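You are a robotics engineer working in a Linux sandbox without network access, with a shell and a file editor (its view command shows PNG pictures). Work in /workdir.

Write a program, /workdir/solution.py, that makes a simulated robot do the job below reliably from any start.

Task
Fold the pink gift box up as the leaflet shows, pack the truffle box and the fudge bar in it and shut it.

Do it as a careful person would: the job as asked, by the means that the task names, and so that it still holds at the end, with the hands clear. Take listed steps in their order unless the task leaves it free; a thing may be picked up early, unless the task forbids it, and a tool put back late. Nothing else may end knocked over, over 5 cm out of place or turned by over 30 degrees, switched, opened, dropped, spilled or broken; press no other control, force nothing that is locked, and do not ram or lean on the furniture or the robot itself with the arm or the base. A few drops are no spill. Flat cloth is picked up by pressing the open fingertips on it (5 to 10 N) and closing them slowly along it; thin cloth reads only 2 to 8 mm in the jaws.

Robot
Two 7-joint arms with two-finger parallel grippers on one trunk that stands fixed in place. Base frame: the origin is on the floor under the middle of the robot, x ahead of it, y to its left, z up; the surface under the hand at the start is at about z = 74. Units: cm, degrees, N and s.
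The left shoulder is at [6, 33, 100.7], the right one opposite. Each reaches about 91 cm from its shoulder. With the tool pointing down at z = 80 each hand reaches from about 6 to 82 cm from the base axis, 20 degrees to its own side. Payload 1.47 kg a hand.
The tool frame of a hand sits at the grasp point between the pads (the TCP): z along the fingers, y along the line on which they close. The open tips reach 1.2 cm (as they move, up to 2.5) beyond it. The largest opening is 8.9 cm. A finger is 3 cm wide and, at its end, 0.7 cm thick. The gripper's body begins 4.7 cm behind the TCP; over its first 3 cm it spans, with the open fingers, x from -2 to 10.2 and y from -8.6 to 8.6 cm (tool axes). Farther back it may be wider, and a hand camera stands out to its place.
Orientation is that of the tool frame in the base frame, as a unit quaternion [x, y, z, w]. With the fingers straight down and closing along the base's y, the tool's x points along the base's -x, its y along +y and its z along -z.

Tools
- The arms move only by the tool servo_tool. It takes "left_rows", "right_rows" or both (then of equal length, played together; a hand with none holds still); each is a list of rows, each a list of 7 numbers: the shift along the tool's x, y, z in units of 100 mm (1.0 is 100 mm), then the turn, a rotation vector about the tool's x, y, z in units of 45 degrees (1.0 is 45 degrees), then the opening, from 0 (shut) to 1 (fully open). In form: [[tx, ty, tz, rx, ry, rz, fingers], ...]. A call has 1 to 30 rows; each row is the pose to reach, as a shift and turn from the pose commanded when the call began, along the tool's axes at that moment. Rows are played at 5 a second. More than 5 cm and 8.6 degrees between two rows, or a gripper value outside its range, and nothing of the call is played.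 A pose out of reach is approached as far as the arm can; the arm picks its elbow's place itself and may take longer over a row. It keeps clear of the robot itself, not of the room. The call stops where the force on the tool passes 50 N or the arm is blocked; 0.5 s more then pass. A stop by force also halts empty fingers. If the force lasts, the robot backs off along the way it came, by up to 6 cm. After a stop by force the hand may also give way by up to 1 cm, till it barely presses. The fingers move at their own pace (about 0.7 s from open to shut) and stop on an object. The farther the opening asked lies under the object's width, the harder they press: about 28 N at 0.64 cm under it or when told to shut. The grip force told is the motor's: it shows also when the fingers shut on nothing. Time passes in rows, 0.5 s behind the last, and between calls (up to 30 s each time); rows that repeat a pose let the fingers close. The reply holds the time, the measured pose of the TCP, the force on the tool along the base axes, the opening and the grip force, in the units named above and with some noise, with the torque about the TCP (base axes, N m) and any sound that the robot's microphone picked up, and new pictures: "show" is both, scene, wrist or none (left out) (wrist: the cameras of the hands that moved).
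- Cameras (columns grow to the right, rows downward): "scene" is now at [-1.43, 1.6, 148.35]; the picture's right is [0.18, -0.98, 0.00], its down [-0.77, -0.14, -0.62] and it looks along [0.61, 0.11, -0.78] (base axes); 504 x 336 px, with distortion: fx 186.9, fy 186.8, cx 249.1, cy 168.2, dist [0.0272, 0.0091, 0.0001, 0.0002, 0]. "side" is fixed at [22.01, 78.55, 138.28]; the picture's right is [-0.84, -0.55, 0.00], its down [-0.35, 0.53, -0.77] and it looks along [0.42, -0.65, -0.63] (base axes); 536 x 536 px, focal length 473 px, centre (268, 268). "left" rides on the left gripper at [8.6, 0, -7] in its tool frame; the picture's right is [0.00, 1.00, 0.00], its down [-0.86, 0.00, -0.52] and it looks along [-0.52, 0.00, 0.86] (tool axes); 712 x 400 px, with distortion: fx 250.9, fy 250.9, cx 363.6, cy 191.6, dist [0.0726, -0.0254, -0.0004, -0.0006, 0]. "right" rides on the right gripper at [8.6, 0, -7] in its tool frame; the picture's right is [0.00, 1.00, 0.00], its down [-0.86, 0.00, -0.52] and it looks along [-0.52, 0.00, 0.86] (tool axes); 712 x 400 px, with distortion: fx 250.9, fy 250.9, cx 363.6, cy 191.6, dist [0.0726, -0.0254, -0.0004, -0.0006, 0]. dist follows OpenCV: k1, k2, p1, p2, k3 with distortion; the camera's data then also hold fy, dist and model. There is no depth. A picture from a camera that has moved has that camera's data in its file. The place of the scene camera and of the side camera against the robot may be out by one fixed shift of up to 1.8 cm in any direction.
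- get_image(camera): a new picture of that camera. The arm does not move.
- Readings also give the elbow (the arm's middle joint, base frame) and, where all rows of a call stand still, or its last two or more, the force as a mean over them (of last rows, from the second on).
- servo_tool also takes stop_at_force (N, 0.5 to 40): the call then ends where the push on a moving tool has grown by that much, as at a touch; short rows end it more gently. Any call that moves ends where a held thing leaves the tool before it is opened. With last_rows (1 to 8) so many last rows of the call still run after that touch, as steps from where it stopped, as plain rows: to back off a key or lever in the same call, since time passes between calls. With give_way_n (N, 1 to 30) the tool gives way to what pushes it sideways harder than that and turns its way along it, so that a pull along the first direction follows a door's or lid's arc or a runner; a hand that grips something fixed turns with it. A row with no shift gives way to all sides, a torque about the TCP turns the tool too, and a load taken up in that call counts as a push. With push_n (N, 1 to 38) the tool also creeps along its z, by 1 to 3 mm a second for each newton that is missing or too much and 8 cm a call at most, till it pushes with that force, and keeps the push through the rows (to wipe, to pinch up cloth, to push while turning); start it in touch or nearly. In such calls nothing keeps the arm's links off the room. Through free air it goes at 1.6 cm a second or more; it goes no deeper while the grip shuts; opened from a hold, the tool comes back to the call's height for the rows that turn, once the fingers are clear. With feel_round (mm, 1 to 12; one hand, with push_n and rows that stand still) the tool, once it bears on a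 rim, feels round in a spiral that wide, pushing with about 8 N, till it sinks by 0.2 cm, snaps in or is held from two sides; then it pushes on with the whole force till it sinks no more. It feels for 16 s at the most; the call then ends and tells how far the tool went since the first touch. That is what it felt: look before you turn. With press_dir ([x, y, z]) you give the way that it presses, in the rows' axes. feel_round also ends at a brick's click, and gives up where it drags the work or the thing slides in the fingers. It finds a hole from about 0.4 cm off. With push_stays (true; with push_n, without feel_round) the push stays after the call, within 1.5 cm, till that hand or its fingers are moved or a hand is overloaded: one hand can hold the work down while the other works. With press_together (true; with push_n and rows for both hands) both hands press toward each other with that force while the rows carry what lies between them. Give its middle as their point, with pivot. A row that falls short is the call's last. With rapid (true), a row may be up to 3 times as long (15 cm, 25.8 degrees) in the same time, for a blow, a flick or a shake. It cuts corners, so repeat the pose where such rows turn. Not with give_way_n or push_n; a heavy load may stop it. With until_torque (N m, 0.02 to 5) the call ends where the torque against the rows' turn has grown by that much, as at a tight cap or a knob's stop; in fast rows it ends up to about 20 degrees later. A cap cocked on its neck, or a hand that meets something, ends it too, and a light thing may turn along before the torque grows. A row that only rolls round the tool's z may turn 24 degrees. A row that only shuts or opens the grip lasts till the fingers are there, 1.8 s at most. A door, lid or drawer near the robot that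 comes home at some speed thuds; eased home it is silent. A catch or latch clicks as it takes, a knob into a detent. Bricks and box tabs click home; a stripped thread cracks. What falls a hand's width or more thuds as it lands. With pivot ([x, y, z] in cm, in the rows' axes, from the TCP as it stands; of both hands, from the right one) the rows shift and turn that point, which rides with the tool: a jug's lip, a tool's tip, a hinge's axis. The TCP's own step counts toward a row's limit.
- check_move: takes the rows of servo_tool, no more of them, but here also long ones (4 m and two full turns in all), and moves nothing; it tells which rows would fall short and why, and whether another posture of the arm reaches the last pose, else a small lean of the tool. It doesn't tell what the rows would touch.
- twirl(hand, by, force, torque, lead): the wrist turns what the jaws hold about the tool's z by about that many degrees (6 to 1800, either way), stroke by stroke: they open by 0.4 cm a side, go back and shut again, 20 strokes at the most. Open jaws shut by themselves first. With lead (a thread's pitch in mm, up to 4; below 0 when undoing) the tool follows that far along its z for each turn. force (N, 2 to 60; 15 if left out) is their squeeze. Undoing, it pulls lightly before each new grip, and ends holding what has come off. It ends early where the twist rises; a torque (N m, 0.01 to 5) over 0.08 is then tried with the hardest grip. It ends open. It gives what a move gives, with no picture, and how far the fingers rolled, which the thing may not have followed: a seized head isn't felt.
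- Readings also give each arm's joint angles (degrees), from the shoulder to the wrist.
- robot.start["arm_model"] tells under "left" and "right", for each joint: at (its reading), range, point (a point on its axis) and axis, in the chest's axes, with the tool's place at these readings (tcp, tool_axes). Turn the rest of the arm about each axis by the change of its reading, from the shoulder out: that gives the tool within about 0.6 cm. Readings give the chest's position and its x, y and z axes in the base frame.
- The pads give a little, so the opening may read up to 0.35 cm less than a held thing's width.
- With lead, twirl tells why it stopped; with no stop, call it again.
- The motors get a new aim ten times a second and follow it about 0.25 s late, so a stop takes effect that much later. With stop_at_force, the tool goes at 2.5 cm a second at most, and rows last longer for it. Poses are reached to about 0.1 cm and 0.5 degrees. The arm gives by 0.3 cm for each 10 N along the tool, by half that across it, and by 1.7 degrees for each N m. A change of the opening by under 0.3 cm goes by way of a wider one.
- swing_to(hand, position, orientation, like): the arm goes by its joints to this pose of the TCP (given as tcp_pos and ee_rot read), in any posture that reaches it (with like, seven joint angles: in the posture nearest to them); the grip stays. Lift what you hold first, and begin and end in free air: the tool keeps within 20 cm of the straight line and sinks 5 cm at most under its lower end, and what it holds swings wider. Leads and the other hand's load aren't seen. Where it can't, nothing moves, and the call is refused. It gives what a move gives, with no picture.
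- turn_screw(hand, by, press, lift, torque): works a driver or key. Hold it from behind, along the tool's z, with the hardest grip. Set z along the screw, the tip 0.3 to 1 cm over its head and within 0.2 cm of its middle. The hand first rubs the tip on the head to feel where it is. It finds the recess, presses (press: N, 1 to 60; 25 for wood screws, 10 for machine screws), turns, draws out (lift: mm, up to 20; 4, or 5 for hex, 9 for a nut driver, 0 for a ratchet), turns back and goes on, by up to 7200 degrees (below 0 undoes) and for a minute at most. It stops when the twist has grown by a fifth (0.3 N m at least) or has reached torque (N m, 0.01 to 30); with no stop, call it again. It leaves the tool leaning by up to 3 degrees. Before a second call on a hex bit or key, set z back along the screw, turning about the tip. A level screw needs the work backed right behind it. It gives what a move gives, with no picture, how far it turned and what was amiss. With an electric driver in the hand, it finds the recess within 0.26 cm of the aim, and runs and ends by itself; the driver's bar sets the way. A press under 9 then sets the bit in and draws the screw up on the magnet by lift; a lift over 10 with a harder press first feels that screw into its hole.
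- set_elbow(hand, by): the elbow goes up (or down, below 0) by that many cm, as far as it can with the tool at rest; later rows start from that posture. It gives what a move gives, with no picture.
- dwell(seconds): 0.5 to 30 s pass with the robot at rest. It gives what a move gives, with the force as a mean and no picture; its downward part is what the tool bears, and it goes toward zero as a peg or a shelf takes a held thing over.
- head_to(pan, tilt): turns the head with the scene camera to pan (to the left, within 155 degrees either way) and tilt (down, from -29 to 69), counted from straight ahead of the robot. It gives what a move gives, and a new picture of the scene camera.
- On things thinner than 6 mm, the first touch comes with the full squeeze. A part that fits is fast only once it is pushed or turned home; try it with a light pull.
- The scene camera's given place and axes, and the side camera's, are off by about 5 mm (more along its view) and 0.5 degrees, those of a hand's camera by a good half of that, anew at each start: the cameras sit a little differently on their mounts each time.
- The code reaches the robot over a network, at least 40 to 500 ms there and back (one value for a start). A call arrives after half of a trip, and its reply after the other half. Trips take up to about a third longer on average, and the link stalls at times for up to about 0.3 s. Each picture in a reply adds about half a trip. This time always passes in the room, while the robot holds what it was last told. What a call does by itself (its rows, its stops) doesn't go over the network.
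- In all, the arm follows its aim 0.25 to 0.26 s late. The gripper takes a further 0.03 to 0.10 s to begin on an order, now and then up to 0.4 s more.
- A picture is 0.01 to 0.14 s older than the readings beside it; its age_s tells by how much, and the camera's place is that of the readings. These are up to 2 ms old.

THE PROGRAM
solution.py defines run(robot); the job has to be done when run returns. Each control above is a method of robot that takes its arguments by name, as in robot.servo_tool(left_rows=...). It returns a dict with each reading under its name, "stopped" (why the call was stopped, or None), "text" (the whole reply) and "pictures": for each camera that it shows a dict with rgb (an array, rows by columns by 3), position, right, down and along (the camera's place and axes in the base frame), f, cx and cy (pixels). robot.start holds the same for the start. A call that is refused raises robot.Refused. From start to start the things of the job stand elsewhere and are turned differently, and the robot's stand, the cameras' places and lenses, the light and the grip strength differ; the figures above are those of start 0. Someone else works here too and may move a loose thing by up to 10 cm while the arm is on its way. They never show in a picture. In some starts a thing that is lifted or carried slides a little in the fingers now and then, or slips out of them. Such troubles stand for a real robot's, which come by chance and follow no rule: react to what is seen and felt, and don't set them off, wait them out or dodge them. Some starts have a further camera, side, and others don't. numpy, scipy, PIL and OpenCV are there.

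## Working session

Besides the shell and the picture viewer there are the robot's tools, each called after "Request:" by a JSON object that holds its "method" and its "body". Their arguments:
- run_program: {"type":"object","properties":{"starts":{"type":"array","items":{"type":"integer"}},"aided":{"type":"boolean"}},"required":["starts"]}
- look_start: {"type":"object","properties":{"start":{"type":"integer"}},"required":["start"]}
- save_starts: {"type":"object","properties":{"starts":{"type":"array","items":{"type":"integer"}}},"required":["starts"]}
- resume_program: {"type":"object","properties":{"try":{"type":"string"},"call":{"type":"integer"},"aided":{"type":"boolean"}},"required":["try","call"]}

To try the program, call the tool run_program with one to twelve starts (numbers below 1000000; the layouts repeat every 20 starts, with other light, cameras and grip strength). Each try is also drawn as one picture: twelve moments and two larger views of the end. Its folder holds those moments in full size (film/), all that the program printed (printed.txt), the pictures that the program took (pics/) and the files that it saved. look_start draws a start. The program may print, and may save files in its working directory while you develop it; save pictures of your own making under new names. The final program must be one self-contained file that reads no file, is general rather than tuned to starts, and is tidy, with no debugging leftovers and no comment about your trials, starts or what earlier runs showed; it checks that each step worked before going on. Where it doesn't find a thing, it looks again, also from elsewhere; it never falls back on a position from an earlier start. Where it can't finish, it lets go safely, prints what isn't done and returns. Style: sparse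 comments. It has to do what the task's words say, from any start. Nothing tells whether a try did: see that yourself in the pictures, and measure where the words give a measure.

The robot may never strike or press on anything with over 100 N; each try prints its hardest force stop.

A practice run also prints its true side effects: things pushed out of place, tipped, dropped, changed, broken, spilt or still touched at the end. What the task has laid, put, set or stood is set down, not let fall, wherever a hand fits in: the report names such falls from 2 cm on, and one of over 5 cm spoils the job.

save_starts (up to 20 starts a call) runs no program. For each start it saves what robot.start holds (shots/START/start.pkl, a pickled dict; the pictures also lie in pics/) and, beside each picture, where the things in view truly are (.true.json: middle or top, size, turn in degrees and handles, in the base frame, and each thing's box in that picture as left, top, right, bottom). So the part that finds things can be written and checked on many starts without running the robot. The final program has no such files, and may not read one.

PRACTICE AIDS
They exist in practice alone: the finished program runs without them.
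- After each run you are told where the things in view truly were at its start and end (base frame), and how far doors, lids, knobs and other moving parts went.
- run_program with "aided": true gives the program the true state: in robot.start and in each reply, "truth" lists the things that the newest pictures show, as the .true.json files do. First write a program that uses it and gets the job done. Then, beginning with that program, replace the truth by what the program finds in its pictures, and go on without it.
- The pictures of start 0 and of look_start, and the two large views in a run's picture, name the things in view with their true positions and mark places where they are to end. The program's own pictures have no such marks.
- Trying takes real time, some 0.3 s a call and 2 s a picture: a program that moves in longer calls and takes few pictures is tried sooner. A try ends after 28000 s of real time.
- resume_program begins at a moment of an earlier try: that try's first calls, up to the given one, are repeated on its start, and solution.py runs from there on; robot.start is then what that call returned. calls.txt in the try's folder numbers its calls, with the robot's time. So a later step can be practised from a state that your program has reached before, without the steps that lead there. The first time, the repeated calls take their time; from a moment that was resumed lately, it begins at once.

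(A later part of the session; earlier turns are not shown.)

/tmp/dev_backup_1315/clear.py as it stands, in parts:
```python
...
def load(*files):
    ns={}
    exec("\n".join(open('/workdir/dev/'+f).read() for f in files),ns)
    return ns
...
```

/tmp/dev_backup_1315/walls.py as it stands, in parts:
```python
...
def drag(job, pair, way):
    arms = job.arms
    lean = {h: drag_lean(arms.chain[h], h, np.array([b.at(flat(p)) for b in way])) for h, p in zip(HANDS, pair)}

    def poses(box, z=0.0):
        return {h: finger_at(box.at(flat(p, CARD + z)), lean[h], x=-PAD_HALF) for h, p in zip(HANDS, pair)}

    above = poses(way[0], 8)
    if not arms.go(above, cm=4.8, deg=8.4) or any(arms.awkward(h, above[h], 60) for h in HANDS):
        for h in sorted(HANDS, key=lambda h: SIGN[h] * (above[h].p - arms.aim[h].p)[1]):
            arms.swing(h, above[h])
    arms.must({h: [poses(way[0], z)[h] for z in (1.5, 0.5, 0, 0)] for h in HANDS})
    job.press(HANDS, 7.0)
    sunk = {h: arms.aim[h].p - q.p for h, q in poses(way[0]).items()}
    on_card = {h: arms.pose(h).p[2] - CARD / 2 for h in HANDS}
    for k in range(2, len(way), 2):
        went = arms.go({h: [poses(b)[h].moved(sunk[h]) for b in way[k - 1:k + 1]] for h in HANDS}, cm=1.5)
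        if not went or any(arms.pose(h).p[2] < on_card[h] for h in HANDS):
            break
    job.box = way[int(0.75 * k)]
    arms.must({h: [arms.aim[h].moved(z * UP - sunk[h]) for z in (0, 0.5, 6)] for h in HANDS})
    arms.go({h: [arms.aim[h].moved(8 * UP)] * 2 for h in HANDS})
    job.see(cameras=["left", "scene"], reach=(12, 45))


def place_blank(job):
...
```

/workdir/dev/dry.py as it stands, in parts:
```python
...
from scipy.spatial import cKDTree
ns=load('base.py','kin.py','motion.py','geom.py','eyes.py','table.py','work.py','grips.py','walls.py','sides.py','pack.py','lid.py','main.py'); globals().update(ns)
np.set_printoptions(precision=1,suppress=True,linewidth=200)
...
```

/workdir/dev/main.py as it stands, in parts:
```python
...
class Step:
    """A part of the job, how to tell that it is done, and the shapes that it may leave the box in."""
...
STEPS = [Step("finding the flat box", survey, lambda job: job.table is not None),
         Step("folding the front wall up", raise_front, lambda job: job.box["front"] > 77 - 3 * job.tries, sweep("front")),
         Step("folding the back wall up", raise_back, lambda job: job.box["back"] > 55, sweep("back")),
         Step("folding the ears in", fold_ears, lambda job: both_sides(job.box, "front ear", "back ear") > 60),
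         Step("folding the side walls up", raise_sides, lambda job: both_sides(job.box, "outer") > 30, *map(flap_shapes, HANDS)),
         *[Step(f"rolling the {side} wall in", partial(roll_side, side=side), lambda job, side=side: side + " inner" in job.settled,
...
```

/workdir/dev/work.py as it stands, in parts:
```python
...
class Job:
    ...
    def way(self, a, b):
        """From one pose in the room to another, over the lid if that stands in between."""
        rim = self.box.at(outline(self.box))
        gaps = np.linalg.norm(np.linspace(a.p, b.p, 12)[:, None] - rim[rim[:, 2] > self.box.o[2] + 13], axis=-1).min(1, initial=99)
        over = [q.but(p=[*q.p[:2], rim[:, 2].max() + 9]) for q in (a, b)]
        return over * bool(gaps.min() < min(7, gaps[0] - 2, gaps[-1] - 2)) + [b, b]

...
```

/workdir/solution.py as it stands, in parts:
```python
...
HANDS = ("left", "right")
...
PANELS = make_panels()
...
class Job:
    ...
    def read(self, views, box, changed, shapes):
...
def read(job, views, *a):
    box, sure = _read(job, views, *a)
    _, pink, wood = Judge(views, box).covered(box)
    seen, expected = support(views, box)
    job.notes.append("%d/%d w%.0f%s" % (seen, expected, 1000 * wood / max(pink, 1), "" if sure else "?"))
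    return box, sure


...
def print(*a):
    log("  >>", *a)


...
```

```bash
cd /workdir/dev; cat mv.py | head -30; python3 mv.py 074_start121 57 62; ls /workdir/runs/074_start121 /workdir/runs/074_start121/pics | head -40
```

```text
import pickle,sys,numpy as np
from scipy.spatial.transform import Rotation as Rot
def load(d):
    f=open('/workdir/runs/'+d+'/moves.pkl','rb'); o=[]
    try:
        while 1: o.append(pickle.load(f))
    except EOFError: return o
if __name__=='__main__':
    a,b=int(sys.argv[2]),int(sys.argv[3])
    for c,n,k,r in load(sys.argv[1]):
        if a<=c<=b:
            for h in ('left','right'):
                if h+'_rows' in k or k.get('hand')==h: print(c,h[0],len(k.get(h+'_rows',())),r[h+'_tcp_pos'],np.round(Rot.from_quat(r[h+'_ee_rot']).as_matrix()[:,2],2),np.round(r[h+'_joint angles']).astype(int),r[h+'_gripper_width'],r[h+'_wrist_force'],(r['stopped'] or '')[:40])
57 l 5 [56.74, 38.35, 77.12] [ 0.03 -0.47 -0.88] [ -26   30   11  114   31   47 -126] 0.0 [1.4, -1.3, 7.0] 
57 r 5 [46.05, 0.47, 77.13] [ 0.33  0.34 -0.88] [ 25  24  20 138  34 -11 -40] 0.0 [-0.4, -0.5, 8.5] 
58 l 4 [52.87, 39.17, 77.11] [ 0.04 -0.47 -0.88] [ -28   25   11  122   33   45 -130] 0.0 [3.7, -0.1, 6.0] 
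58 r 4 [49.94, -0.16, 77.14] [ 0.32  0.35 -0.88] [ 22  27  19 132  31  -6 -42] 0.0 [-3.7, 1.3, 9.0] 
59 l 4 [48.61, 39.2, 77.13] [ 0.04 -0.47 -0.88] [ -30   19   12  130   35   44 -134] 0.0 [3.7, 0.0, 8.1] 
59 r 4 [54.08, -0.13, 77.09] [ 0.32  0.35 -0.88] [ 24  30  14 124  34  -1 -47] 0.0 [-4.0, 0.1, 9.1] 
60 l 4 [44.73, 38.16, 77.13] [ 0.04 -0.47 -0.88] [ -31   14   12  138   38   42 -137] 0.0 [2.2, 0.9, 5.9] 
60 r 4 [58.13, 0.6, 77.12] [ 0.32  0.35 -0.88] [ 26  35   9 115  31   4 -45] 0.0 [-4.3, -0.2, 7.9] 
61 l 4 [40.85, 36.51, 76.85] [ 0.03 -0.47 -0.88] [ -31    8   13  147   41   40 -140] 0.0 [0.6, 0.0, 1.0] stopped in row 4 (left hand): the force 
61 r 4 [61.88, 2.41, 77.13] [ 0.32  0.34 -0.88] [ 30  40   4 105  28   9 -42] 0.0 [0.5, 1.5, 3.1] stopped in row 4 (left hand): the force 
62 l 4 [41.19, 36.72, 83.41] [ 0.04 -0.47 -0.88] [ -32   -3   12  145   36   51 -133] 0.0 [-0.9, 0.5, 0.2] 
62 r 4 [62.05, 2.75, 83.64] [ 0.32  0.34 -0.88] [ 33  32   0 105  25  17 -37] 0.0 [-0.1, -0.3, 0.4] 
/workdir/runs/074_start121:
calls.txt
film
film.png
log.txt
moves.pkl
pics
printed.txt
sees.pkl
solution.py
states.pkl
trace.txt

/workdir/runs/074_start121/pics:
000_left.json
000_left.png
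000_right.json
000_right.png
000_scene.json
000_scene.png
000_side.json
000_side.png
006_left.json
006_left.png
007_right.json
007_right.png
009_left.json
009_left.png
010_right.json
010_right.png
011_scene.json
011_scene.png
013_left.json
013_left.png
014_right.json
014_right.png
029_left.json
029_left.png
030_scene.json
030_scene.png
```

```bash
cd /workdir/dev; cat > t40.py <<'E'
import pickle,sys,numpy as np
G={}; exec(open('/workdir/solution.py').read(),G); globals().update(G); del print
f=open('/workdir/runs/074_start121/sees.pkl','rb'); o=[]
try:
    while 1: o.append(pickle.load(f))
except EOFError: pass
for s in o[:5]:
    print(type(s), [type(x).__name__ if not isinstance(x,(int,float,str,tuple)) else x for x in (s.values() if isinstance(s,dict) else s)][:8], list(s)[:8] if isinstance(s,dict) else '')
for k,v in PANELS.items(): print(k,np.round(v[3],1).tolist())
E
python3 t40.py | cut -c1-420; grep -l "passed its limit" /workdir/runs/0[5-7]*/log.txt | wc -l; ls /workdir/runs/0[5-7]*/log.txt | wc -l; grep -H "passed its limit" /workdir/runs/0[5-7]*/log.txt | cut -c15-130
```

```text
<class 'list'> ['dict', 'dict', 'dict', 'dict', 'dict', 'dict', 'dict', 'dict'] 
base [[-10.8, -6.6], [10.8, -6.6], [10.8, 6.6], [-10.8, 6.6]]
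front [[10.5, -6.6], [10.5, -13.0], [1.0, -13.0], [0.7, -12.2], [0.0, -12.0], [-0.0, -12.0], [-0.7, -12.2], [-1.0, -13.0], [-10.5, -13.0], [-10.5, -6.6]]
back [[-10.5, 6.6], [10.5, 6.6], [10.5, 13.0], [-10.5, 13.0]]
lid [[-9.7, 13.0], [9.7, 13.0], [9.7, 25.9], [-9.7, 25.9]]
tuck [[9.2, 25.9], [9.2, 29.3], [8.9, 30.4], [8.1, 31.2], [7.0, 31.5], [-7.0, 31.5], [-8.1, 31.2], [-8.9, 30.4], [-9.2, 29.3], [-9.2, 25.9]]
left outer [[-10.8, -6.8], [-17.1, -6.8], [-17.1, 6.8], [-10.8, 6.8]]
left top [[-17.1, -6.4], [-17.8, -6.4], [-17.8, 6.4], [-17.1, 6.4]]
left inner [[-17.8, -6.4], [-23.9, -6.1], [-23.9, 6.1], [-17.8, 6.4]]
left front ear [[-10.5, -6.8], [-16.8, -6.8], [-16.8, -11.1], [-14.2, -12.5], [-10.5, -12.7]]
left back ear [[-10.5, 6.8], [-16.8, 6.8], [-16.8, 11.1], [-14.2, 12.5], [-10.5, 12.7]]
left wing [[-9.7, 13.0], [-11.0, 13.4], [-12.5, 14.8], [-14.0, 17.0], [-15.0, 18.7], [-15.0, 23.2], [-9.7, 25.1]]
right outer [[10.8, -6.8], [17.1, -6.8], [17.1, 6.8], [10.8, 6.8]]
right top [[17.1, -6.4], [17.8, -6.4], [17.8, 6.4], [17.1, 6.4]]
right inner [[17.8, -6.4], [23.9, -6.1], [23.9, 6.1], [17.8, 6.4]]
right front ear [[10.5, -6.8], [16.8, -6.8], [16.8, -11.1], [14.2, -12.5], [10.5, -12.7]]
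right back ear [[10.5, 6.8], [16.8, 6.8], [16.8, 11.1], [14.2, 12.5], [10.5, 12.7]]
right wing [[9.7, 13.0], [11.0, 13.4], [12.5, 14.8], [14.0, 17.0], [15.0, 18.7], [15.0, 23.2], [9.7, 25.1]]
8
50
055_start9/log.txt:   ! [57] stopped in row 19 (left hand): the force on the tool passed its limit at 50 N (the read
061_start9/log.txt:   ! [57] stopped in row 3 (left hand): the force on the tool passed its limit at 50 N (the readi
064_start21/log.txt:   ! [30] stopped in row 30 (left hand): the force on the tool passed its limit at 50 N (the rea
066_start27/log.txt:   ! [20] stopped in row 30 (left hand): the force on the tool passed its limit at 50 N (the rea
066_start34/log.txt:   ! [31] stopped in row 26 (left hand): the force on the tool passed its limit at 50 N (the rea
069_start23/log.txt:   ! [32] stopped in row 4 (left hand): the force on the tool passed its limit at 50 N (the read
069_start49/log.txt:   swing left [-56, 18, 4, 101, 27, 101, -147] stopped (left hand): the force on the tool passed
074_start121/log.txt:   ! [61] stopped in row 4 (left hand): the force on the tool passed its limit at 50 N (the rea
```

```bash
cd /workdir/dev; cat > t40.py <<'E'
import pickle,sys,numpy as np
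from mv import load
G={}; exec(open('/workdir/solution.py').read(),G); globals().update({k:v for k,v in G.items() if k not in('print','load')})
for run,c in (('074_start121',61),('069_start23',32),('066_start34',31),('066_start27',20),('064_start21',30),('061_start9',57)):
    try: S=pickle.load(open('/workdir/runs/%s/sees.pkl'%run,'rb'))
    except Exception as e: print(run,e); continue
    if run=='074_start121': print({k:(v if not hasattr(v,'__len__') or len(v)<6 else '..') for k,v in S[0].items() if k!='pics'})
    for cc,n,k,r in load(run):
        if cc in (c-1,c): print(run,cc,[ (h,r[h+'_tcp_pos'],np.round(r[h+'_joint angles']).astype(int).tolist()) for h in HANDS])
E
python3 t40.py | cut -c1-420; grep -n "sees.pkl" -B14 aid.py | head -60
```

```text
{'call': 26, 'old': (array([46.57, 18.28, 74.  ]), -126.99081440743322, {}), 'args': ((), {'cameras': ['left', 'scene'], 'reach': (12, 45)}), 'shots': [('left', 25, array([ 42.02,  30.19, 101.38])), ('scene', 26, array([ -1.81,   1.02, 147.79]))], 'true': (array([48.88, 18.93, 74.  ]), -131.36902437943354, {'front': -0.3, 'back': 0.1, 'lid': 0.0, 'tuck': -0.0, 'left outer': -0.0, 'left top': 0.0, 'left front ear': 0.
074_start121 60 [('left', [44.73, 38.16, 77.13], [-31, 14, 12, 138, 38, 42, -137]), ('right', [58.13, 0.6, 77.12], [26, 35, 9, 115, 31, 4, -45])]
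074_start121 61 [('left', [40.85, 36.51, 76.85], [-31, 8, 13, 147, 41, 40, -140]), ('right', [61.88, 2.41, 77.13], [30, 40, 4, 105, 28, 9, -42])]
069_start23 31 [('left', [60.64, 41.26, 77.12], [-32, 28, 23, 124, 48, 12, -90]), ('right', [55.17, 3.66, 77.15], [36, 34, 4, 118, 30, 0, -34])]
069_start23 32 [('left', [57.35, 41.83, 76.85], [-37, 25, 27, 130, 52, 11, -96]), ('right', [56.43, 3.81, 77.15], [37, 35, 2, 115, 28, 2, -34])]
066_start34 30 [('left', [60.43, 43.37, 77.1], [-24, 35, 5, 104, 33, 50, -123]), ('right', [41.86, 8.37, 77.13], [33, 27, 20, 133, 27, -7, -40])]
066_start34 31 [('left', [35.49, 31.78, 76.85], [-23, -3, 13, 161, 56, 35, -139]), ('right', [67.47, 7.31, 76.88], [23, 53, 11, 81, 15, 23, -46])]
066_start27 19 [('left', [67.94, 30.55, 77.11], [-14, 46, 10, 87, 26, 54, -113]), ('right', [39.45, 3.03, 77.11], [31, 21, 23, 133, 87, -1, -104])]
066_start27 20 [('left', [37.57, 40.39, 76.85], [-35, 7, 9, 148, 36, 44, -146]), ('right', [57.61, 5.74, 77.15], [36, 38, 0, 104, 48, 18, -74])]
064_start21 29 [('left', [62.44, 29.72, 77.11], [-11, 35, 6, 105, 35, 46, -117]), ('right', [40.75, 12.21, 77.13], [42, 29, 15, 127, 36, -4, -47])]
064_start21 30 [('left', [33.11, 22.88, 76.85], [-8, -6, 19, 165, 67, 32, -136]), ('right', [56.34, 6.62, 77.16], [25, 38, 14, 109, 27, 11, -55])]
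061_start9 57 [('left', [46.39, 27.95, 77.09], [-32, 22, 20, 134, 51, 50, -145]), ('right', [50.84, 9.23, 78.04], [4, 41, 38, 112, 23, 16, -81])]
105-
106-
107-_see, _read, _view = Job.see, Job.read, Job.view
108-RECORD = []
109-
110-
111-def see(job, *a, **k):
112-    old, job.shots, job.notes = job.box, [], []
113-    try:
114-        return _see(job, *a, **k)
115-    finally:
116-        true = compare(job, old, sys._getframe(1).f_code.co_name + " " + " ".join(job.notes))
117-        RECORD.append(dict(call=job.robot.calls, old=(old.o, old.yaw, old.angles), args=(a, k), shots=job.shots, true=(true.o, true.yaw, true.angles),
118-                           got=(job.box.o, job.box.yaw, job.box.angles), mounts=job.mounts, casts=job.casts, settled=set(job.settled), T=dict(job.robot.T)))
119:        pickle.dump(RECORD, open("sees.pkl", "wb"))
```

```bash
cd /workdir/dev; python3 - <<'E'
def sub(f,a,b):
    s=open(f).read(); assert s.count(a)==1,(f,a,s.count(a)); open(f,'w').write(s.replace(a,b))
sub('walls.py',"for b in way[k - 1:k + 1]] for h in HANDS}, cm=1.5)","for b in way[k - 1:k + 1]] for h in HANDS}, cm=1.5, stop_at_force=9)")
E
grep -n "UNTIL" x2.py aid.py; ./mk 1; for s in 121 128; do ./lf 074_start$s | sed -n '/^#1/,/^#2/p'; done; for r in 066_start34 066_start27 ; do ./lf $r | sed -n '/^#1/,/^#2/p' | grep -E "drag|!"; done
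```

```text
x2.py:81:    for k, step in list(enumerate(STEPS))[first:UNTIL]:
#1 folding the front wall up @13 t=13 (49,18,-156)
  drag 525/561 w6 [26 t=34]  moved [-1.9, 1.6] -4.2 | err 0.04 0.14 0.2 
  drag 71/602 w107? 612/757 w6 [42 t=56]  moved [-0.1, 4.8] -18.8 | err 0.18 0.07 -0.0 
  drag 528/550 w3 [51 t=70]  moved [-1.1, 0.0] -2.9 | err 0.14 0.12 0.2 
   ! [61] stopped in row 4 (left hand): the force on the tool passed its limit at 50 N (the readings are from after the stop)
  drag 533/581 w2 [65 t=89]  | err 0.00 -0.02 -0.0 
  approach 213/273 w6 [71 t=99]  | err 0.16 -0.11 -0.1 
  scoop_front 108/164 w6 [78 t=108]  | err 0.09 -0.13 -0.2 
  raise_front 67/79 w9 [89 t=126] front=32 moved [0.2, 0.6] -0.3 | err 0.36 -0.10 -0.1 
  raise_front 525/561 w3 [98 t=148] front=81 Lfe=-30 Rfe=-31 | err 0.11 0.00 0.0 
#2 folding the back wall up @98 t=148 (49,16,-21)
#1 folding the front wall up @13 t=13 (44,17,-126)
  drag 78/594 w121? 590/758 w4 [30 t=39]  moved [0.4, 3.9] -17.2 | err 0.04 -0.06 0.1 
  drag 565/587 w4 [43 t=60]  moved [0.8, 2.2] -0.2 | err -0.03 0.07 0.3 
  drag 515/538 w3 [57 t=80]  moved [-0.8, 0.8] -7.0 | err -0.06 0.10 -0.0 
  approach 202/272 w8 [63 t=89]  | err -0.02 -0.01 0.1 
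  scoop_front 115/172 w10 [69 t=97]  | err 0.00 0.04 0.1 
  raise_front 82/89 w8 [80 t=115] front=34 moved [-0.0, 0.4] 0.2 | err 0.09 -0.02 0.2 
   ! [82] stopped in row 3 (right hand): the held thing left the tool
  raise_front 472/524 w3 [90 t=138] front=83 Lfe=-34 Rfe=-32 moved [-0.2, 0.6] 0.5 | err -0.04 0.07 0.3 
#2 folding the back wall up @90 t=138 (43,12,-6)
  drag 113/595 w74? 636/760 w4 [24 t=44]  moved [0.1, 4.3] -8.3 | err 0.10 0.00 0.2 
   ! [31] stopped in row 26 (left hand): the force on the tool passed its limit at 50 N (the readings are from after the stop)
  drag 518/615 w2 [35 t=67]  moved [0.4, 2.0] 0.8 | err -0.09 0.12 0.2 
   ! [20] stopped in row 30 (left hand): the force on the tool passed its limit at 50 N (the readings are from after the stop)
  drag 48/565 w323? 631/668 w4 [25 t=41]  moved [4.6, 2.5] -34.5 | err 0.02 0.02 0.2 
  drag 499/534 w2 [34 t=61]  moved [-2.0, 1.1] -7.4 | err -0.06 0.02 0.1 
```

Request:
{"method": "run_program", "body": {"starts": [121,128,34,27], "aided": true}}

```text
start 121: the program ran to its end; ended at 13 s after 13 calls; force stops 0; side effects: none; picture: runs/075_start121/film.png
truly, at the start (base frame, cm): pink gift box middle [48.7, 17.8, 74.1], turned -156.0 degrees; truffle box middle [59.9, -24.4, 76.1], turned 92.0 degrees; pink gift box inside top [48.8, 17.5, 74.3], turned -156.0 degrees; fudge bar middle [48.9, -25.3, 76.1], turned 98.0 degrees; pink gift box right lid wing middle [45.5, -5.0, 74.1], turned to 0.0 degrees (shut 90.0, open 0.0); marble slab middle [54.4, -24.8, 74.6], turned 95.0 degrees; pink gift box right outer wall middle [35.9, 12.2, 74.1], turned to 0.0 degrees (shut 90.0, open 0.0); pink gift box front wall middle [44.7, 26.8, 74.1], turned to 0.0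 degrees (shut 90.0, open 0.0); pink gift box right front ear middle [32.4, 21.3, 74.1], turned to -0.0 degrees (shut 90.0, open 0.0); pink gift box right wall top middle [32.7, 10.8, 74.1], turned to 0.0 degrees (shut 90.0, open 0.0); pink gift box back wall middle [52.6, 8.9, 74.1], turned to -0.0 degrees (shut 90.0, open 0.0); pink gift box right back ear middle [40.2, 3.6, 74.1], turned to 0.0 degrees (shut 90.0, open 0.0); pink gift box right inner wall middle [29.5, 9.4, 74.1], turned to 0.0 degrees (shut 90.0, open 0.0); pink gift box tuck flap middle [60.2, -8.5, 74.1], turned to -0.0 degrees (shut 90.0, open 0.0); pink gift box left outer wall middle [61.5, 23.5, 74.1], turned to 0.0 degrees (shut 90.0, open 0.0); pink gift box lid middle [56.5, 0.0, 74.1], turned to 0.0 degrees (shut 90.0, open 0.0)
truly, at the end (base frame, cm): pink gift box middle [48.7, 17.8, 74.1], turned -156.0 degrees; truffle box middle [59.9, -24.4, 76.1], turned 92.0 degrees; pink gift box inside top [48.8, 17.5, 74.3], turned -156.0 degrees; fudge bar middle [48.9, -25.3, 76.1], turned 98.0 degrees; pink gift box lid middle [56.5, 0.0, 74.1], turned to 0.0 degrees (shut 90.0, open 0.0); pink gift box right lid wing middle [45.5, -5.0, 74.1], turned to 0.0 degrees (shut 90.0, open 0.0); pink gift box front wall middle [44.7, 26.8, 74.1], turned to 0.0 degrees (shut 90.0, open 0.0); pink gift box left front ear middle [57.1, 32.1, 74.1], turned to -0.0 degrees (shut 90.0, open 0.0); pink gift box tuck flap middle [60.2, -8.5, 74.1], turned to -0.0 degrees (shut 90.0, open 0.0); pink gift box left outer wall middle [61.5, 23.5, 74.1], turned to 0.0 degrees (shut 90.0, open 0.0); pink gift box back wall middle [52.6, 8.9, 74.1], turned to -0.0 degrees (shut 90.0, open 0.0); pink gift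 box right back ear middle [40.2, 3.6, 74.1], turned to 0.0 degrees (shut 90.0, open 0.0); pink gift box left wall top middle [64.7, 24.9, 74.1], turned to 0.0 degrees (shut 90.0, open 0.0); pink gift box left inner wall middle [67.8, 26.3, 74.1], turned to 0.0 degrees (shut 90.0, open 0.0); pink gift box left lid wing middle [67.6, 4.7, 74.1], turned to 0.0 degrees (shut 90.0, open 0.0); pink gift box left back ear middle [64.9, 14.4, 74.1], turned to 0.0 degrees (shut 90.0, open 0.0)
truly, parts that move: pink gift box right lid wing turns from 90 (shut) to 0 (open) degrees: 0 at the start, 0 to 0 on the way, 0 at the end; pink gift box right outer wall turns from 90 (shut) to 0 (open) degrees: 0 at the start, 0 to 0 on the way, 0 at the end; pink gift box front wall turns from 90 (shut) to 0 (open) degrees: 0 at the start, 0 to 0 on the way, 0 at the end; pink gift box right front ear turns from 90 (shut) to 0 (open) degrees: -0 at the start, -0 to -0 on the way, -0 at the end; pink gift box right wall top turns from 90 (shut) to 0 (open) degrees: 0 at the start, 0 to 0 on the way, 0 at the end; pink gift box back wall turns from 90 (shut) to 0 (open) degrees: -0 at the start, -0 to -0 on the way, -0 at the end; pink gift box right back ear turns from 90 (shut) to 0 (open) degrees: 0 at the start, 0 to 0 on the way, 0 at the end; pink gift box right inner wall turns from 90 (shut) to 0 (open) degrees: 0 at the start, 0 to 0 on the way, 0 at the end

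start 128: the program ran to its end; ended at 13 s after 13 calls; force stops 0; side effects: none; picture: runs/075_start128/film.png
truly, at the start (base frame, cm): pink gift box middle [43.6, 17.1, 74.1], turned -126.0 degrees; truffle box middle [53.4, -16.3, 76.1], turned 90.0 degrees; pink gift box inside top [43.9, 16.9, 74.3], turned -126.0 degrees; fudge bar middle [42.4, -16.9, 76.1], turned 96.0 degrees; marble slab middle [47.9, -16.6, 74.6], turned 93.0 degrees; pink gift box right lid wing middle [52.2, -4.2, 74.1], turned to 0.0 degrees (shut 90.0, open 0.0); pink gift box right back ear middle [43.4, 0.5, 74.1], turned to 0.0 degrees (shut 90.0, open 0.0); pink gift box right inner wall middle [31.2, 0.3, 74.1], turned to 0.0 degrees (shut 90.0, open 0.0); pink gift box right wall top middle [33.2, 3.1, 74.1], turned to 0.0 degrees (shut 90.0, open 0.0); pink gift box right outer wall middle [35.3, 5.9, 74.1], turned to 0.0 degrees (shut 90.0, open 0.0); pink gift box front wall middle [35.7, 22.9, 74.1], turned to 0.0 degrees (shut 90.0, open 0.0); pink gift box lid middle [59.3, 5.6, 74.1], turned to 0.0 degrees (shut 90.0, open 0.0); pink gift box left front ear middle [43.8, 33.7, 74.1], turned to -0.0 degrees (shut 90.0, open 0.0); pink gift box back wall middle [51.5, 11.3, 74.1], turned to -0.0 degrees (shut 90.0, open 0.0); pink gift box left outer wall middle [51.9, 28.4, 74.1], turned to 0.0 degrees (shut 90.0, open 0.0); pink gift box tuck flap middle [66.7, 0.1, 74.1], turned to -0.0 degrees (shut 90.0, open 0.0)
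truly, at the end (base frame, cm): pink gift box middle [43.6, 17.1, 74.1], turned -126.0 degrees; truffle box middle [53.4, -16.3, 76.1], turned 90.0 degrees; pink gift box inside top [43.9, 16.9, 74.3], turned -126.0 degrees; fudge bar middle [42.4, -16.9, 76.1], turned 96.0 degrees; pink gift box left outer wall middle [51.9, 28.4, 74.1], turned to 0.0 degrees (shut 90.0, open 0.0); pink gift box right back ear middle [43.4, 0.5, 74.1], turned to 0.0 degrees (shut 90.0, open 0.0); pink gift box right lid wing middle [52.2, -4.2, 74.1], turned to 0.0 degrees (shut 90.0, open 0.0); pink gift box left front ear middle [43.8, 33.7, 74.1], turned to -0.0 degrees (shut 90.0, open 0.0); pink gift box left wall top middle [54.0, 31.2, 74.1], turned to 0.0 degrees (shut 90.0, open 0.0); pink gift box left inner wall middle [56.0, 34.0, 74.1], turned to 0.0 degrees (shut 90.0, open 0.0); pink gift box back wall middle [51.5, 11.3, 74.1], turned to -0.0 degrees (shut 90.0, open 0.0); pink gift box lid middle [59.3, 5.6, 74.1], turned to 0.0 degrees (shut 90.0, open 0.0); pink gift box left back ear middle [59.4, 22.3, 74.1], turned to 0.0 degrees (shut 90.0, open 0.0); pink gift box front wall middle [35.7, 22.9, 74.1], turned to 0.0 degrees (shut 90.0, open 0.0); pink gift box right outer wall middle [35.3, 5.9, 74.1], turned to 0.0 degrees (shut 90.0, open 0.0); marble slab middle [47.9, -16.6, 74.6], turned 93.0 degrees
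truly, parts that move: pink gift box right lid wing turns from 90 (shut) to 0 (open) degrees: 0 at the start, 0 to 0 on the way, 0 at the end; pink gift box right back ear turns from 90 (shut) to 0 (open) degrees: 0 at the start, 0 to 0 on the way, 0 at the end; pink gift box right inner wall turns from 90 (shut) to 0 (open) degrees: 0 at the start, 0 to 0 on the way, 0 at the end; pink gift box right wall top turns from 90 (shut) to 0 (open) degrees: 0 at the start, 0 to 0 on the way, 0 at the end; pink gift box right outer wall turns from 90 (shut) to 0 (open) degrees: 0 at the start, 0 to 0 on the way, 0 at the end; pink gift box front wall turns from 90 (shut) to 0 (open) degrees: 0 at the start, 0 to 0 on the way, 0 at the end; pink gift box lid turns from 90 (shut) to 0 (open) degrees: 0 at the start, 0 to 0 on the way, 0 at the end; pink gift box left front ear turns from 90 (shut) to 0 (open) degrees: -0 at the start, -0 to -0 on the way, -0 at the end

start 34: the program ran to its end; ended at 19 s after 13 calls; force stops 0; side effects: none; picture: runs/075_start34/film.png
truly, at the start (base frame, cm): pink gift box middle [46.5, 26.8, 74.1], turned -115.0 degrees; truffle box middle [48.3, -12.8, 76.1], turned 172.0 degrees; pink gift box inside top [46.9, 26.6, 74.3], turned -115.0 degrees; fudge bar middle [47.3, -23.8, 76.1], turned 178.0 degrees; marble slab middle [47.8, -18.3, 74.6], turned 175.0 degrees; pink gift box right inner wall middle [37.7, 7.8, 74.1], turned to 0.0 degrees (shut 90.0, open 0.0); pink gift box right wall top middle [39.2, 10.9, 74.1], turned to 0.0 degrees (shut 90.0, open 0.0); pink gift box left front ear middle [43.4, 43.1, 74.1], turned to -0.0 degrees (shut 90.0, open 0.0); pink gift box right back ear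 middle [49.6, 10.5, 74.1], turned to 0.0 degrees (shut 90.0, open 0.0); pink gift box right outer wall middle [40.6, 14.1, 74.1], turned to 0.0 degrees (shut 90.0, open 0.0); pink gift box right lid wing middle [59.2, 7.6, 74.1], turned to 0.0 degrees (shut 90.0, open 0.0); pink gift box right front ear middle [32.1, 18.6, 74.1], turned to -0.0 degrees (shut 90.0, open 0.0); pink gift box left inner wall middle [55.3, 45.8, 74.1], turned to 0.0 degrees (shut 90.0, open 0.0); pink gift box left wall top middle [53.8, 42.6, 74.1], turned to 0.0 degrees (shut 90.0, open 0.0)
truly, at the end (base frame, cm): pink gift box middle [46.5, 26.8, 74.1], turned -115.0 degrees; truffle box middle [48.3, -12.8, 76.1], turned 172.0 degrees; pink gift box inside top [46.9, 26.6, 74.3], turned -115.0 degrees; fudge bar middle [47.3, -23.8, 76.1], turned 178.0 degrees; pink gift box left outer wall middle [52.4, 39.5, 74.1], turned to 0.0 degrees (shut 90.0, open 0.0); pink gift box right back ear middle [49.6, 10.5, 74.1], turned to 0.0 degrees (shut 90.0, open 0.0); pink gift box left wall top middle [53.8, 42.6, 74.1], turned to 0.0 degrees (shut 90.0, open 0.0); pink gift box left inner wall middle [55.3, 45.8, 74.1], turned to 0.0 degrees (shut 90.0, open 0.0); pink gift box left front ear middle [43.4, 43.1, 74.1], turned to -0.0 degrees (shut 90.0, open 0.0); pink gift box right lid wing middle [59.2, 7.6, 74.1], turned to 0.0 degrees (shut 90.0, open 0.0); pink gift box left back ear middle [60.9, 35.0, 74.1], turned to 0.0 degrees (shut 90.0, open 0.0); pink gift box right outer wall middle [40.6, 14.1, 74.1], turned to 0.0 degrees (shut 90.0, open 0.0); pink gift box right wall top middle [39.2, 10.9, 74.1], turned to 0.0 degrees (shut 90.0, open 0.0); pink gift box right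 inner wall middle [37.7, 7.8, 74.1], turned to 0.0 degrees (shut 90.0, open 0.0); pink gift box back wall middle [55.4, 22.7, 74.1], turned to -0.0 degrees (shut 90.0, open 0.0); pink gift box front wall middle [37.6, 30.9, 74.1], turned to 0.0 degrees (shut 90.0, open 0.0)
truly, parts that move: pink gift box right inner wall turns from 90 (shut) to 0 (open) degrees: 0 at the start, 0 to 0 on the way, 0 at the end; pink gift box right wall top turns from 90 (shut) to 0 (open) degrees: 0 at the start, 0 to 0 on the way, 0 at the end; pink gift box left front ear turns from 90 (shut) to 0 (open) degrees: -0 at the start, -0 to -0 on the way, -0 at the end; pink gift box right back ear turns from 90 (shut) to 0 (open) degrees: 0 at the start, 0 to 0 on the way, 0 at the end; pink gift box right outer wall turns from 90 (shut) to 0 (open) degrees: 0 at the start, 0 to 0 on the way, 0 at the end; pink gift box right lid wing turns from 90 (shut) to 0 (open) degrees: 0 at the start, 0 to 0 on the way, 0 at the end; pink gift box right front ear turns from 90 (shut) to 0 (open) degrees: -0 at the start, -0 to -0 on the way, -0 at the end; pink gift box left inner wall turns from 90 (shut) to 0 (open) degrees: 0 at the start, 0 to 0 on the way, 0 at the end

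start 27: the program ran to its end; ended at 15 s after 13 calls; force stops 0; side effects: none; picture: runs/075_start27/film.png
truly, at the start (base frame, cm): pink gift box middle [48.2, 17.1, 74.1], turned -87.0 degrees; truffle box middle [61.8, -11.3, 76.1], turned 131.0 degrees; pink gift box inside top [48.6, 17.2, 74.3], turned -87.0 degrees; fudge bar middle [54.0, -19.0, 76.1], turned 138.0 degrees; pink gift box front wall middle [38.4, 16.6, 74.1], turned to 0.0 degrees (shut 90.0, open 0.0); pink gift box left front ear middle [37.7, 30.0, 74.1], turned to -0.0 degrees (shut 90.0, open 0.0); pink gift box left outer wall middle [47.4, 31.1, 74.1], turned to 0.0 degrees (shut 90.0, open 0.0); pink gift box right inner wall middle [49.5, -3.7, 74.1], turned to 0.0 degrees (shut 90.0, open 0.0); marble slab middle [57.9, -15.2, 74.6], turned 135.0 degrees; pink gift box back wall middle [58.0, 17.7, 74.1], turned to -0.0 degrees (shut 90.0, open 0.0); pink gift box right front ear middle [39.4, 3.1, 74.1], turned to -0.0 degrees (shut 90.0, open 0.0); pink gift box right wall top middle [49.3, -0.3, 74.1], turned to 0.0 degrees (shut 90.0, open 0.0); pink gift box left wall top middle [47.2, 34.6, 74.1], turned to 0.0 degrees (shut 90.0, open 0.0); pink gift box right outer wall middle [49.0, 3.2, 74.1], turned to 0.0 degrees (shut 90.0, open 0.0); pink gift box left back ear middle [57.1, 31.2, 74.1], turned to 0.0 degrees (shut 90.0, open 0.0); pink gift box left inner wall middle [47.0, 38.0, 74.1], turned to 0.0 degrees (shut 90.0, open 0.0)
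truly, at the end (base frame, cm): pink gift box middle [48.2, 17.1, 74.1], turned -87.0 degrees; truffle box middle [61.8, -11.3, 76.1], turned 131.0 degrees; pink gift box inside top [48.6, 17.2, 74.3], turned -87.0 degrees; fudge bar middle [54.0, -19.0, 76.1], turned 138.0 degrees; pink gift box left back ear middle [57.1, 31.2, 74.1], turned to 0.0 degrees (shut 90.0, open 0.0); pink gift box right outer wall middle [49.0, 3.2, 74.1], turned to 0.0 degrees (shut 90.0, open 0.0); pink gift box right wall top middle [49.3, -0.3, 74.1], turned to 0.0 degrees (shut 90.0, open 0.0); pink gift box right back ear middle [58.7, 4.3, 74.1], turned to 0.0 degrees (shut 90.0, open 0.0); pink gift box left outer wall middle [47.4, 31.1, 74.1], turned to 0.0 degrees (shut 90.0, open 0.0); pink gift box left wall top middle [47.2, 34.6, 74.1], turned to 0.0 degrees (shut 90.0, open 0.0); pink gift box right inner wall middle [49.5, -3.7, 74.1], turned to 0.0 degrees (shut 90.0, open 0.0); pink gift box left inner wall middle [47.0, 38.0, 74.1], turned to 0.0 degrees (shut 90.0, open 0.0); pink gift box left lid wing middle [67.1, 30.4, 74.1], turned to 0.0 degrees (shut 90.0, open 0.0); pink gift box right front ear middle [39.4, 3.1, 74.1], turned to -0.0 degrees (shut 90.0, open 0.0); pink gift box right lid wing middle [68.5, 6.3, 74.1], turned to 0.0 degrees (shut 90.0, open 0.0); pink gift box back wall middle [58.0, 17.7, 74.1], turned to -0.0 degrees (shut 90.0, open 0.0)
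truly, parts that move: pink gift box front wall turns from 90 (shut) to 0 (open) degrees: 0 at the start, 0 to 0 on the way, 0 at the end; pink gift box left front ear turns from 90 (shut) to 0 (open) degrees: -0 at the start, -0 to -0 on the way, -0 at the end; pink gift box left outer wall turns from 90 (shut) to 0 (open) degrees: 0 at the start, 0 to 0 on the way, 0 at the end; pink gift box right inner wall turns from 90 (shut) to 0 (open) degrees: 0 at the start, 0 to 0 on the way, 0 at the end; pink gift box back wall turns from 90 (shut) to 0 (open) degrees: -0 at the start, -0 to -0 on the way, -0 at the end; pink gift box right front ear turns from 90 (shut) to 0 (open) degrees: -0 at the start, -0 to -0 on the way, -0 at the end; pink gift box right wall top turns from 90 (shut) to 0 (open) degrees: 0 at the start, 0 to 0 on the way, 0 at the end; pink gift box left wall top turns from 90 (shut) to 0 (open) degrees: 0 at the start, 0 to 0 on the way, 0 at the end
```

```bash
cd /workdir/dev; cat > x9.py <<'E'


def _only(job):
    place_blank(job)
    job.placed = True


STEPS[1] = Step("placing", _only, lambda job: hasattr(job, "placed"))
E
./mk 2 x9.py; sed -n 74,100p x2.py
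```

```text
def begin(robot):
    return restore(robot) if robot.start["t"] > 0 else (Job(Spy(robot)), 0)


def run(robot):
    job, first = begin(robot)
    t0 = time.time()
    for k, step in list(enumerate(STEPS))[first:UNTIL]:
        job.step = k
        if job.table:
            keep(job, k)
            log("#%d" % k, step.words, "@%d t=%.0f real=%.0f" % (job.robot.calls, job.robot.t, time.time() - t0), {a: round(b) for a, b in job.robot.real.items()}, "(%.0f,%.0f,%.0f)" % (*job.box.o[:2], job.box.yaw))
        if not attempt(job, step):
            return log("FAILED", step.words, job.robot.calls)
    keep(job, k + 1)
    log("DONE @%d t=%.0f real=%.0f cpu=%.0f" % (job.robot.calls, job.robot.t, time.time() - t0, time.process_time()))


TRIES = 3


_over = overhang


def overhang(job, name, foot):
    d, T = _over(job, name, foot), job.robot.T
    log("  overhang %.1f" % d, "true", np.round(job.box.R.T @ (np.array(T[name]["centre"]) - 0.9 * UP - foot), 1) if name in T else None)
```

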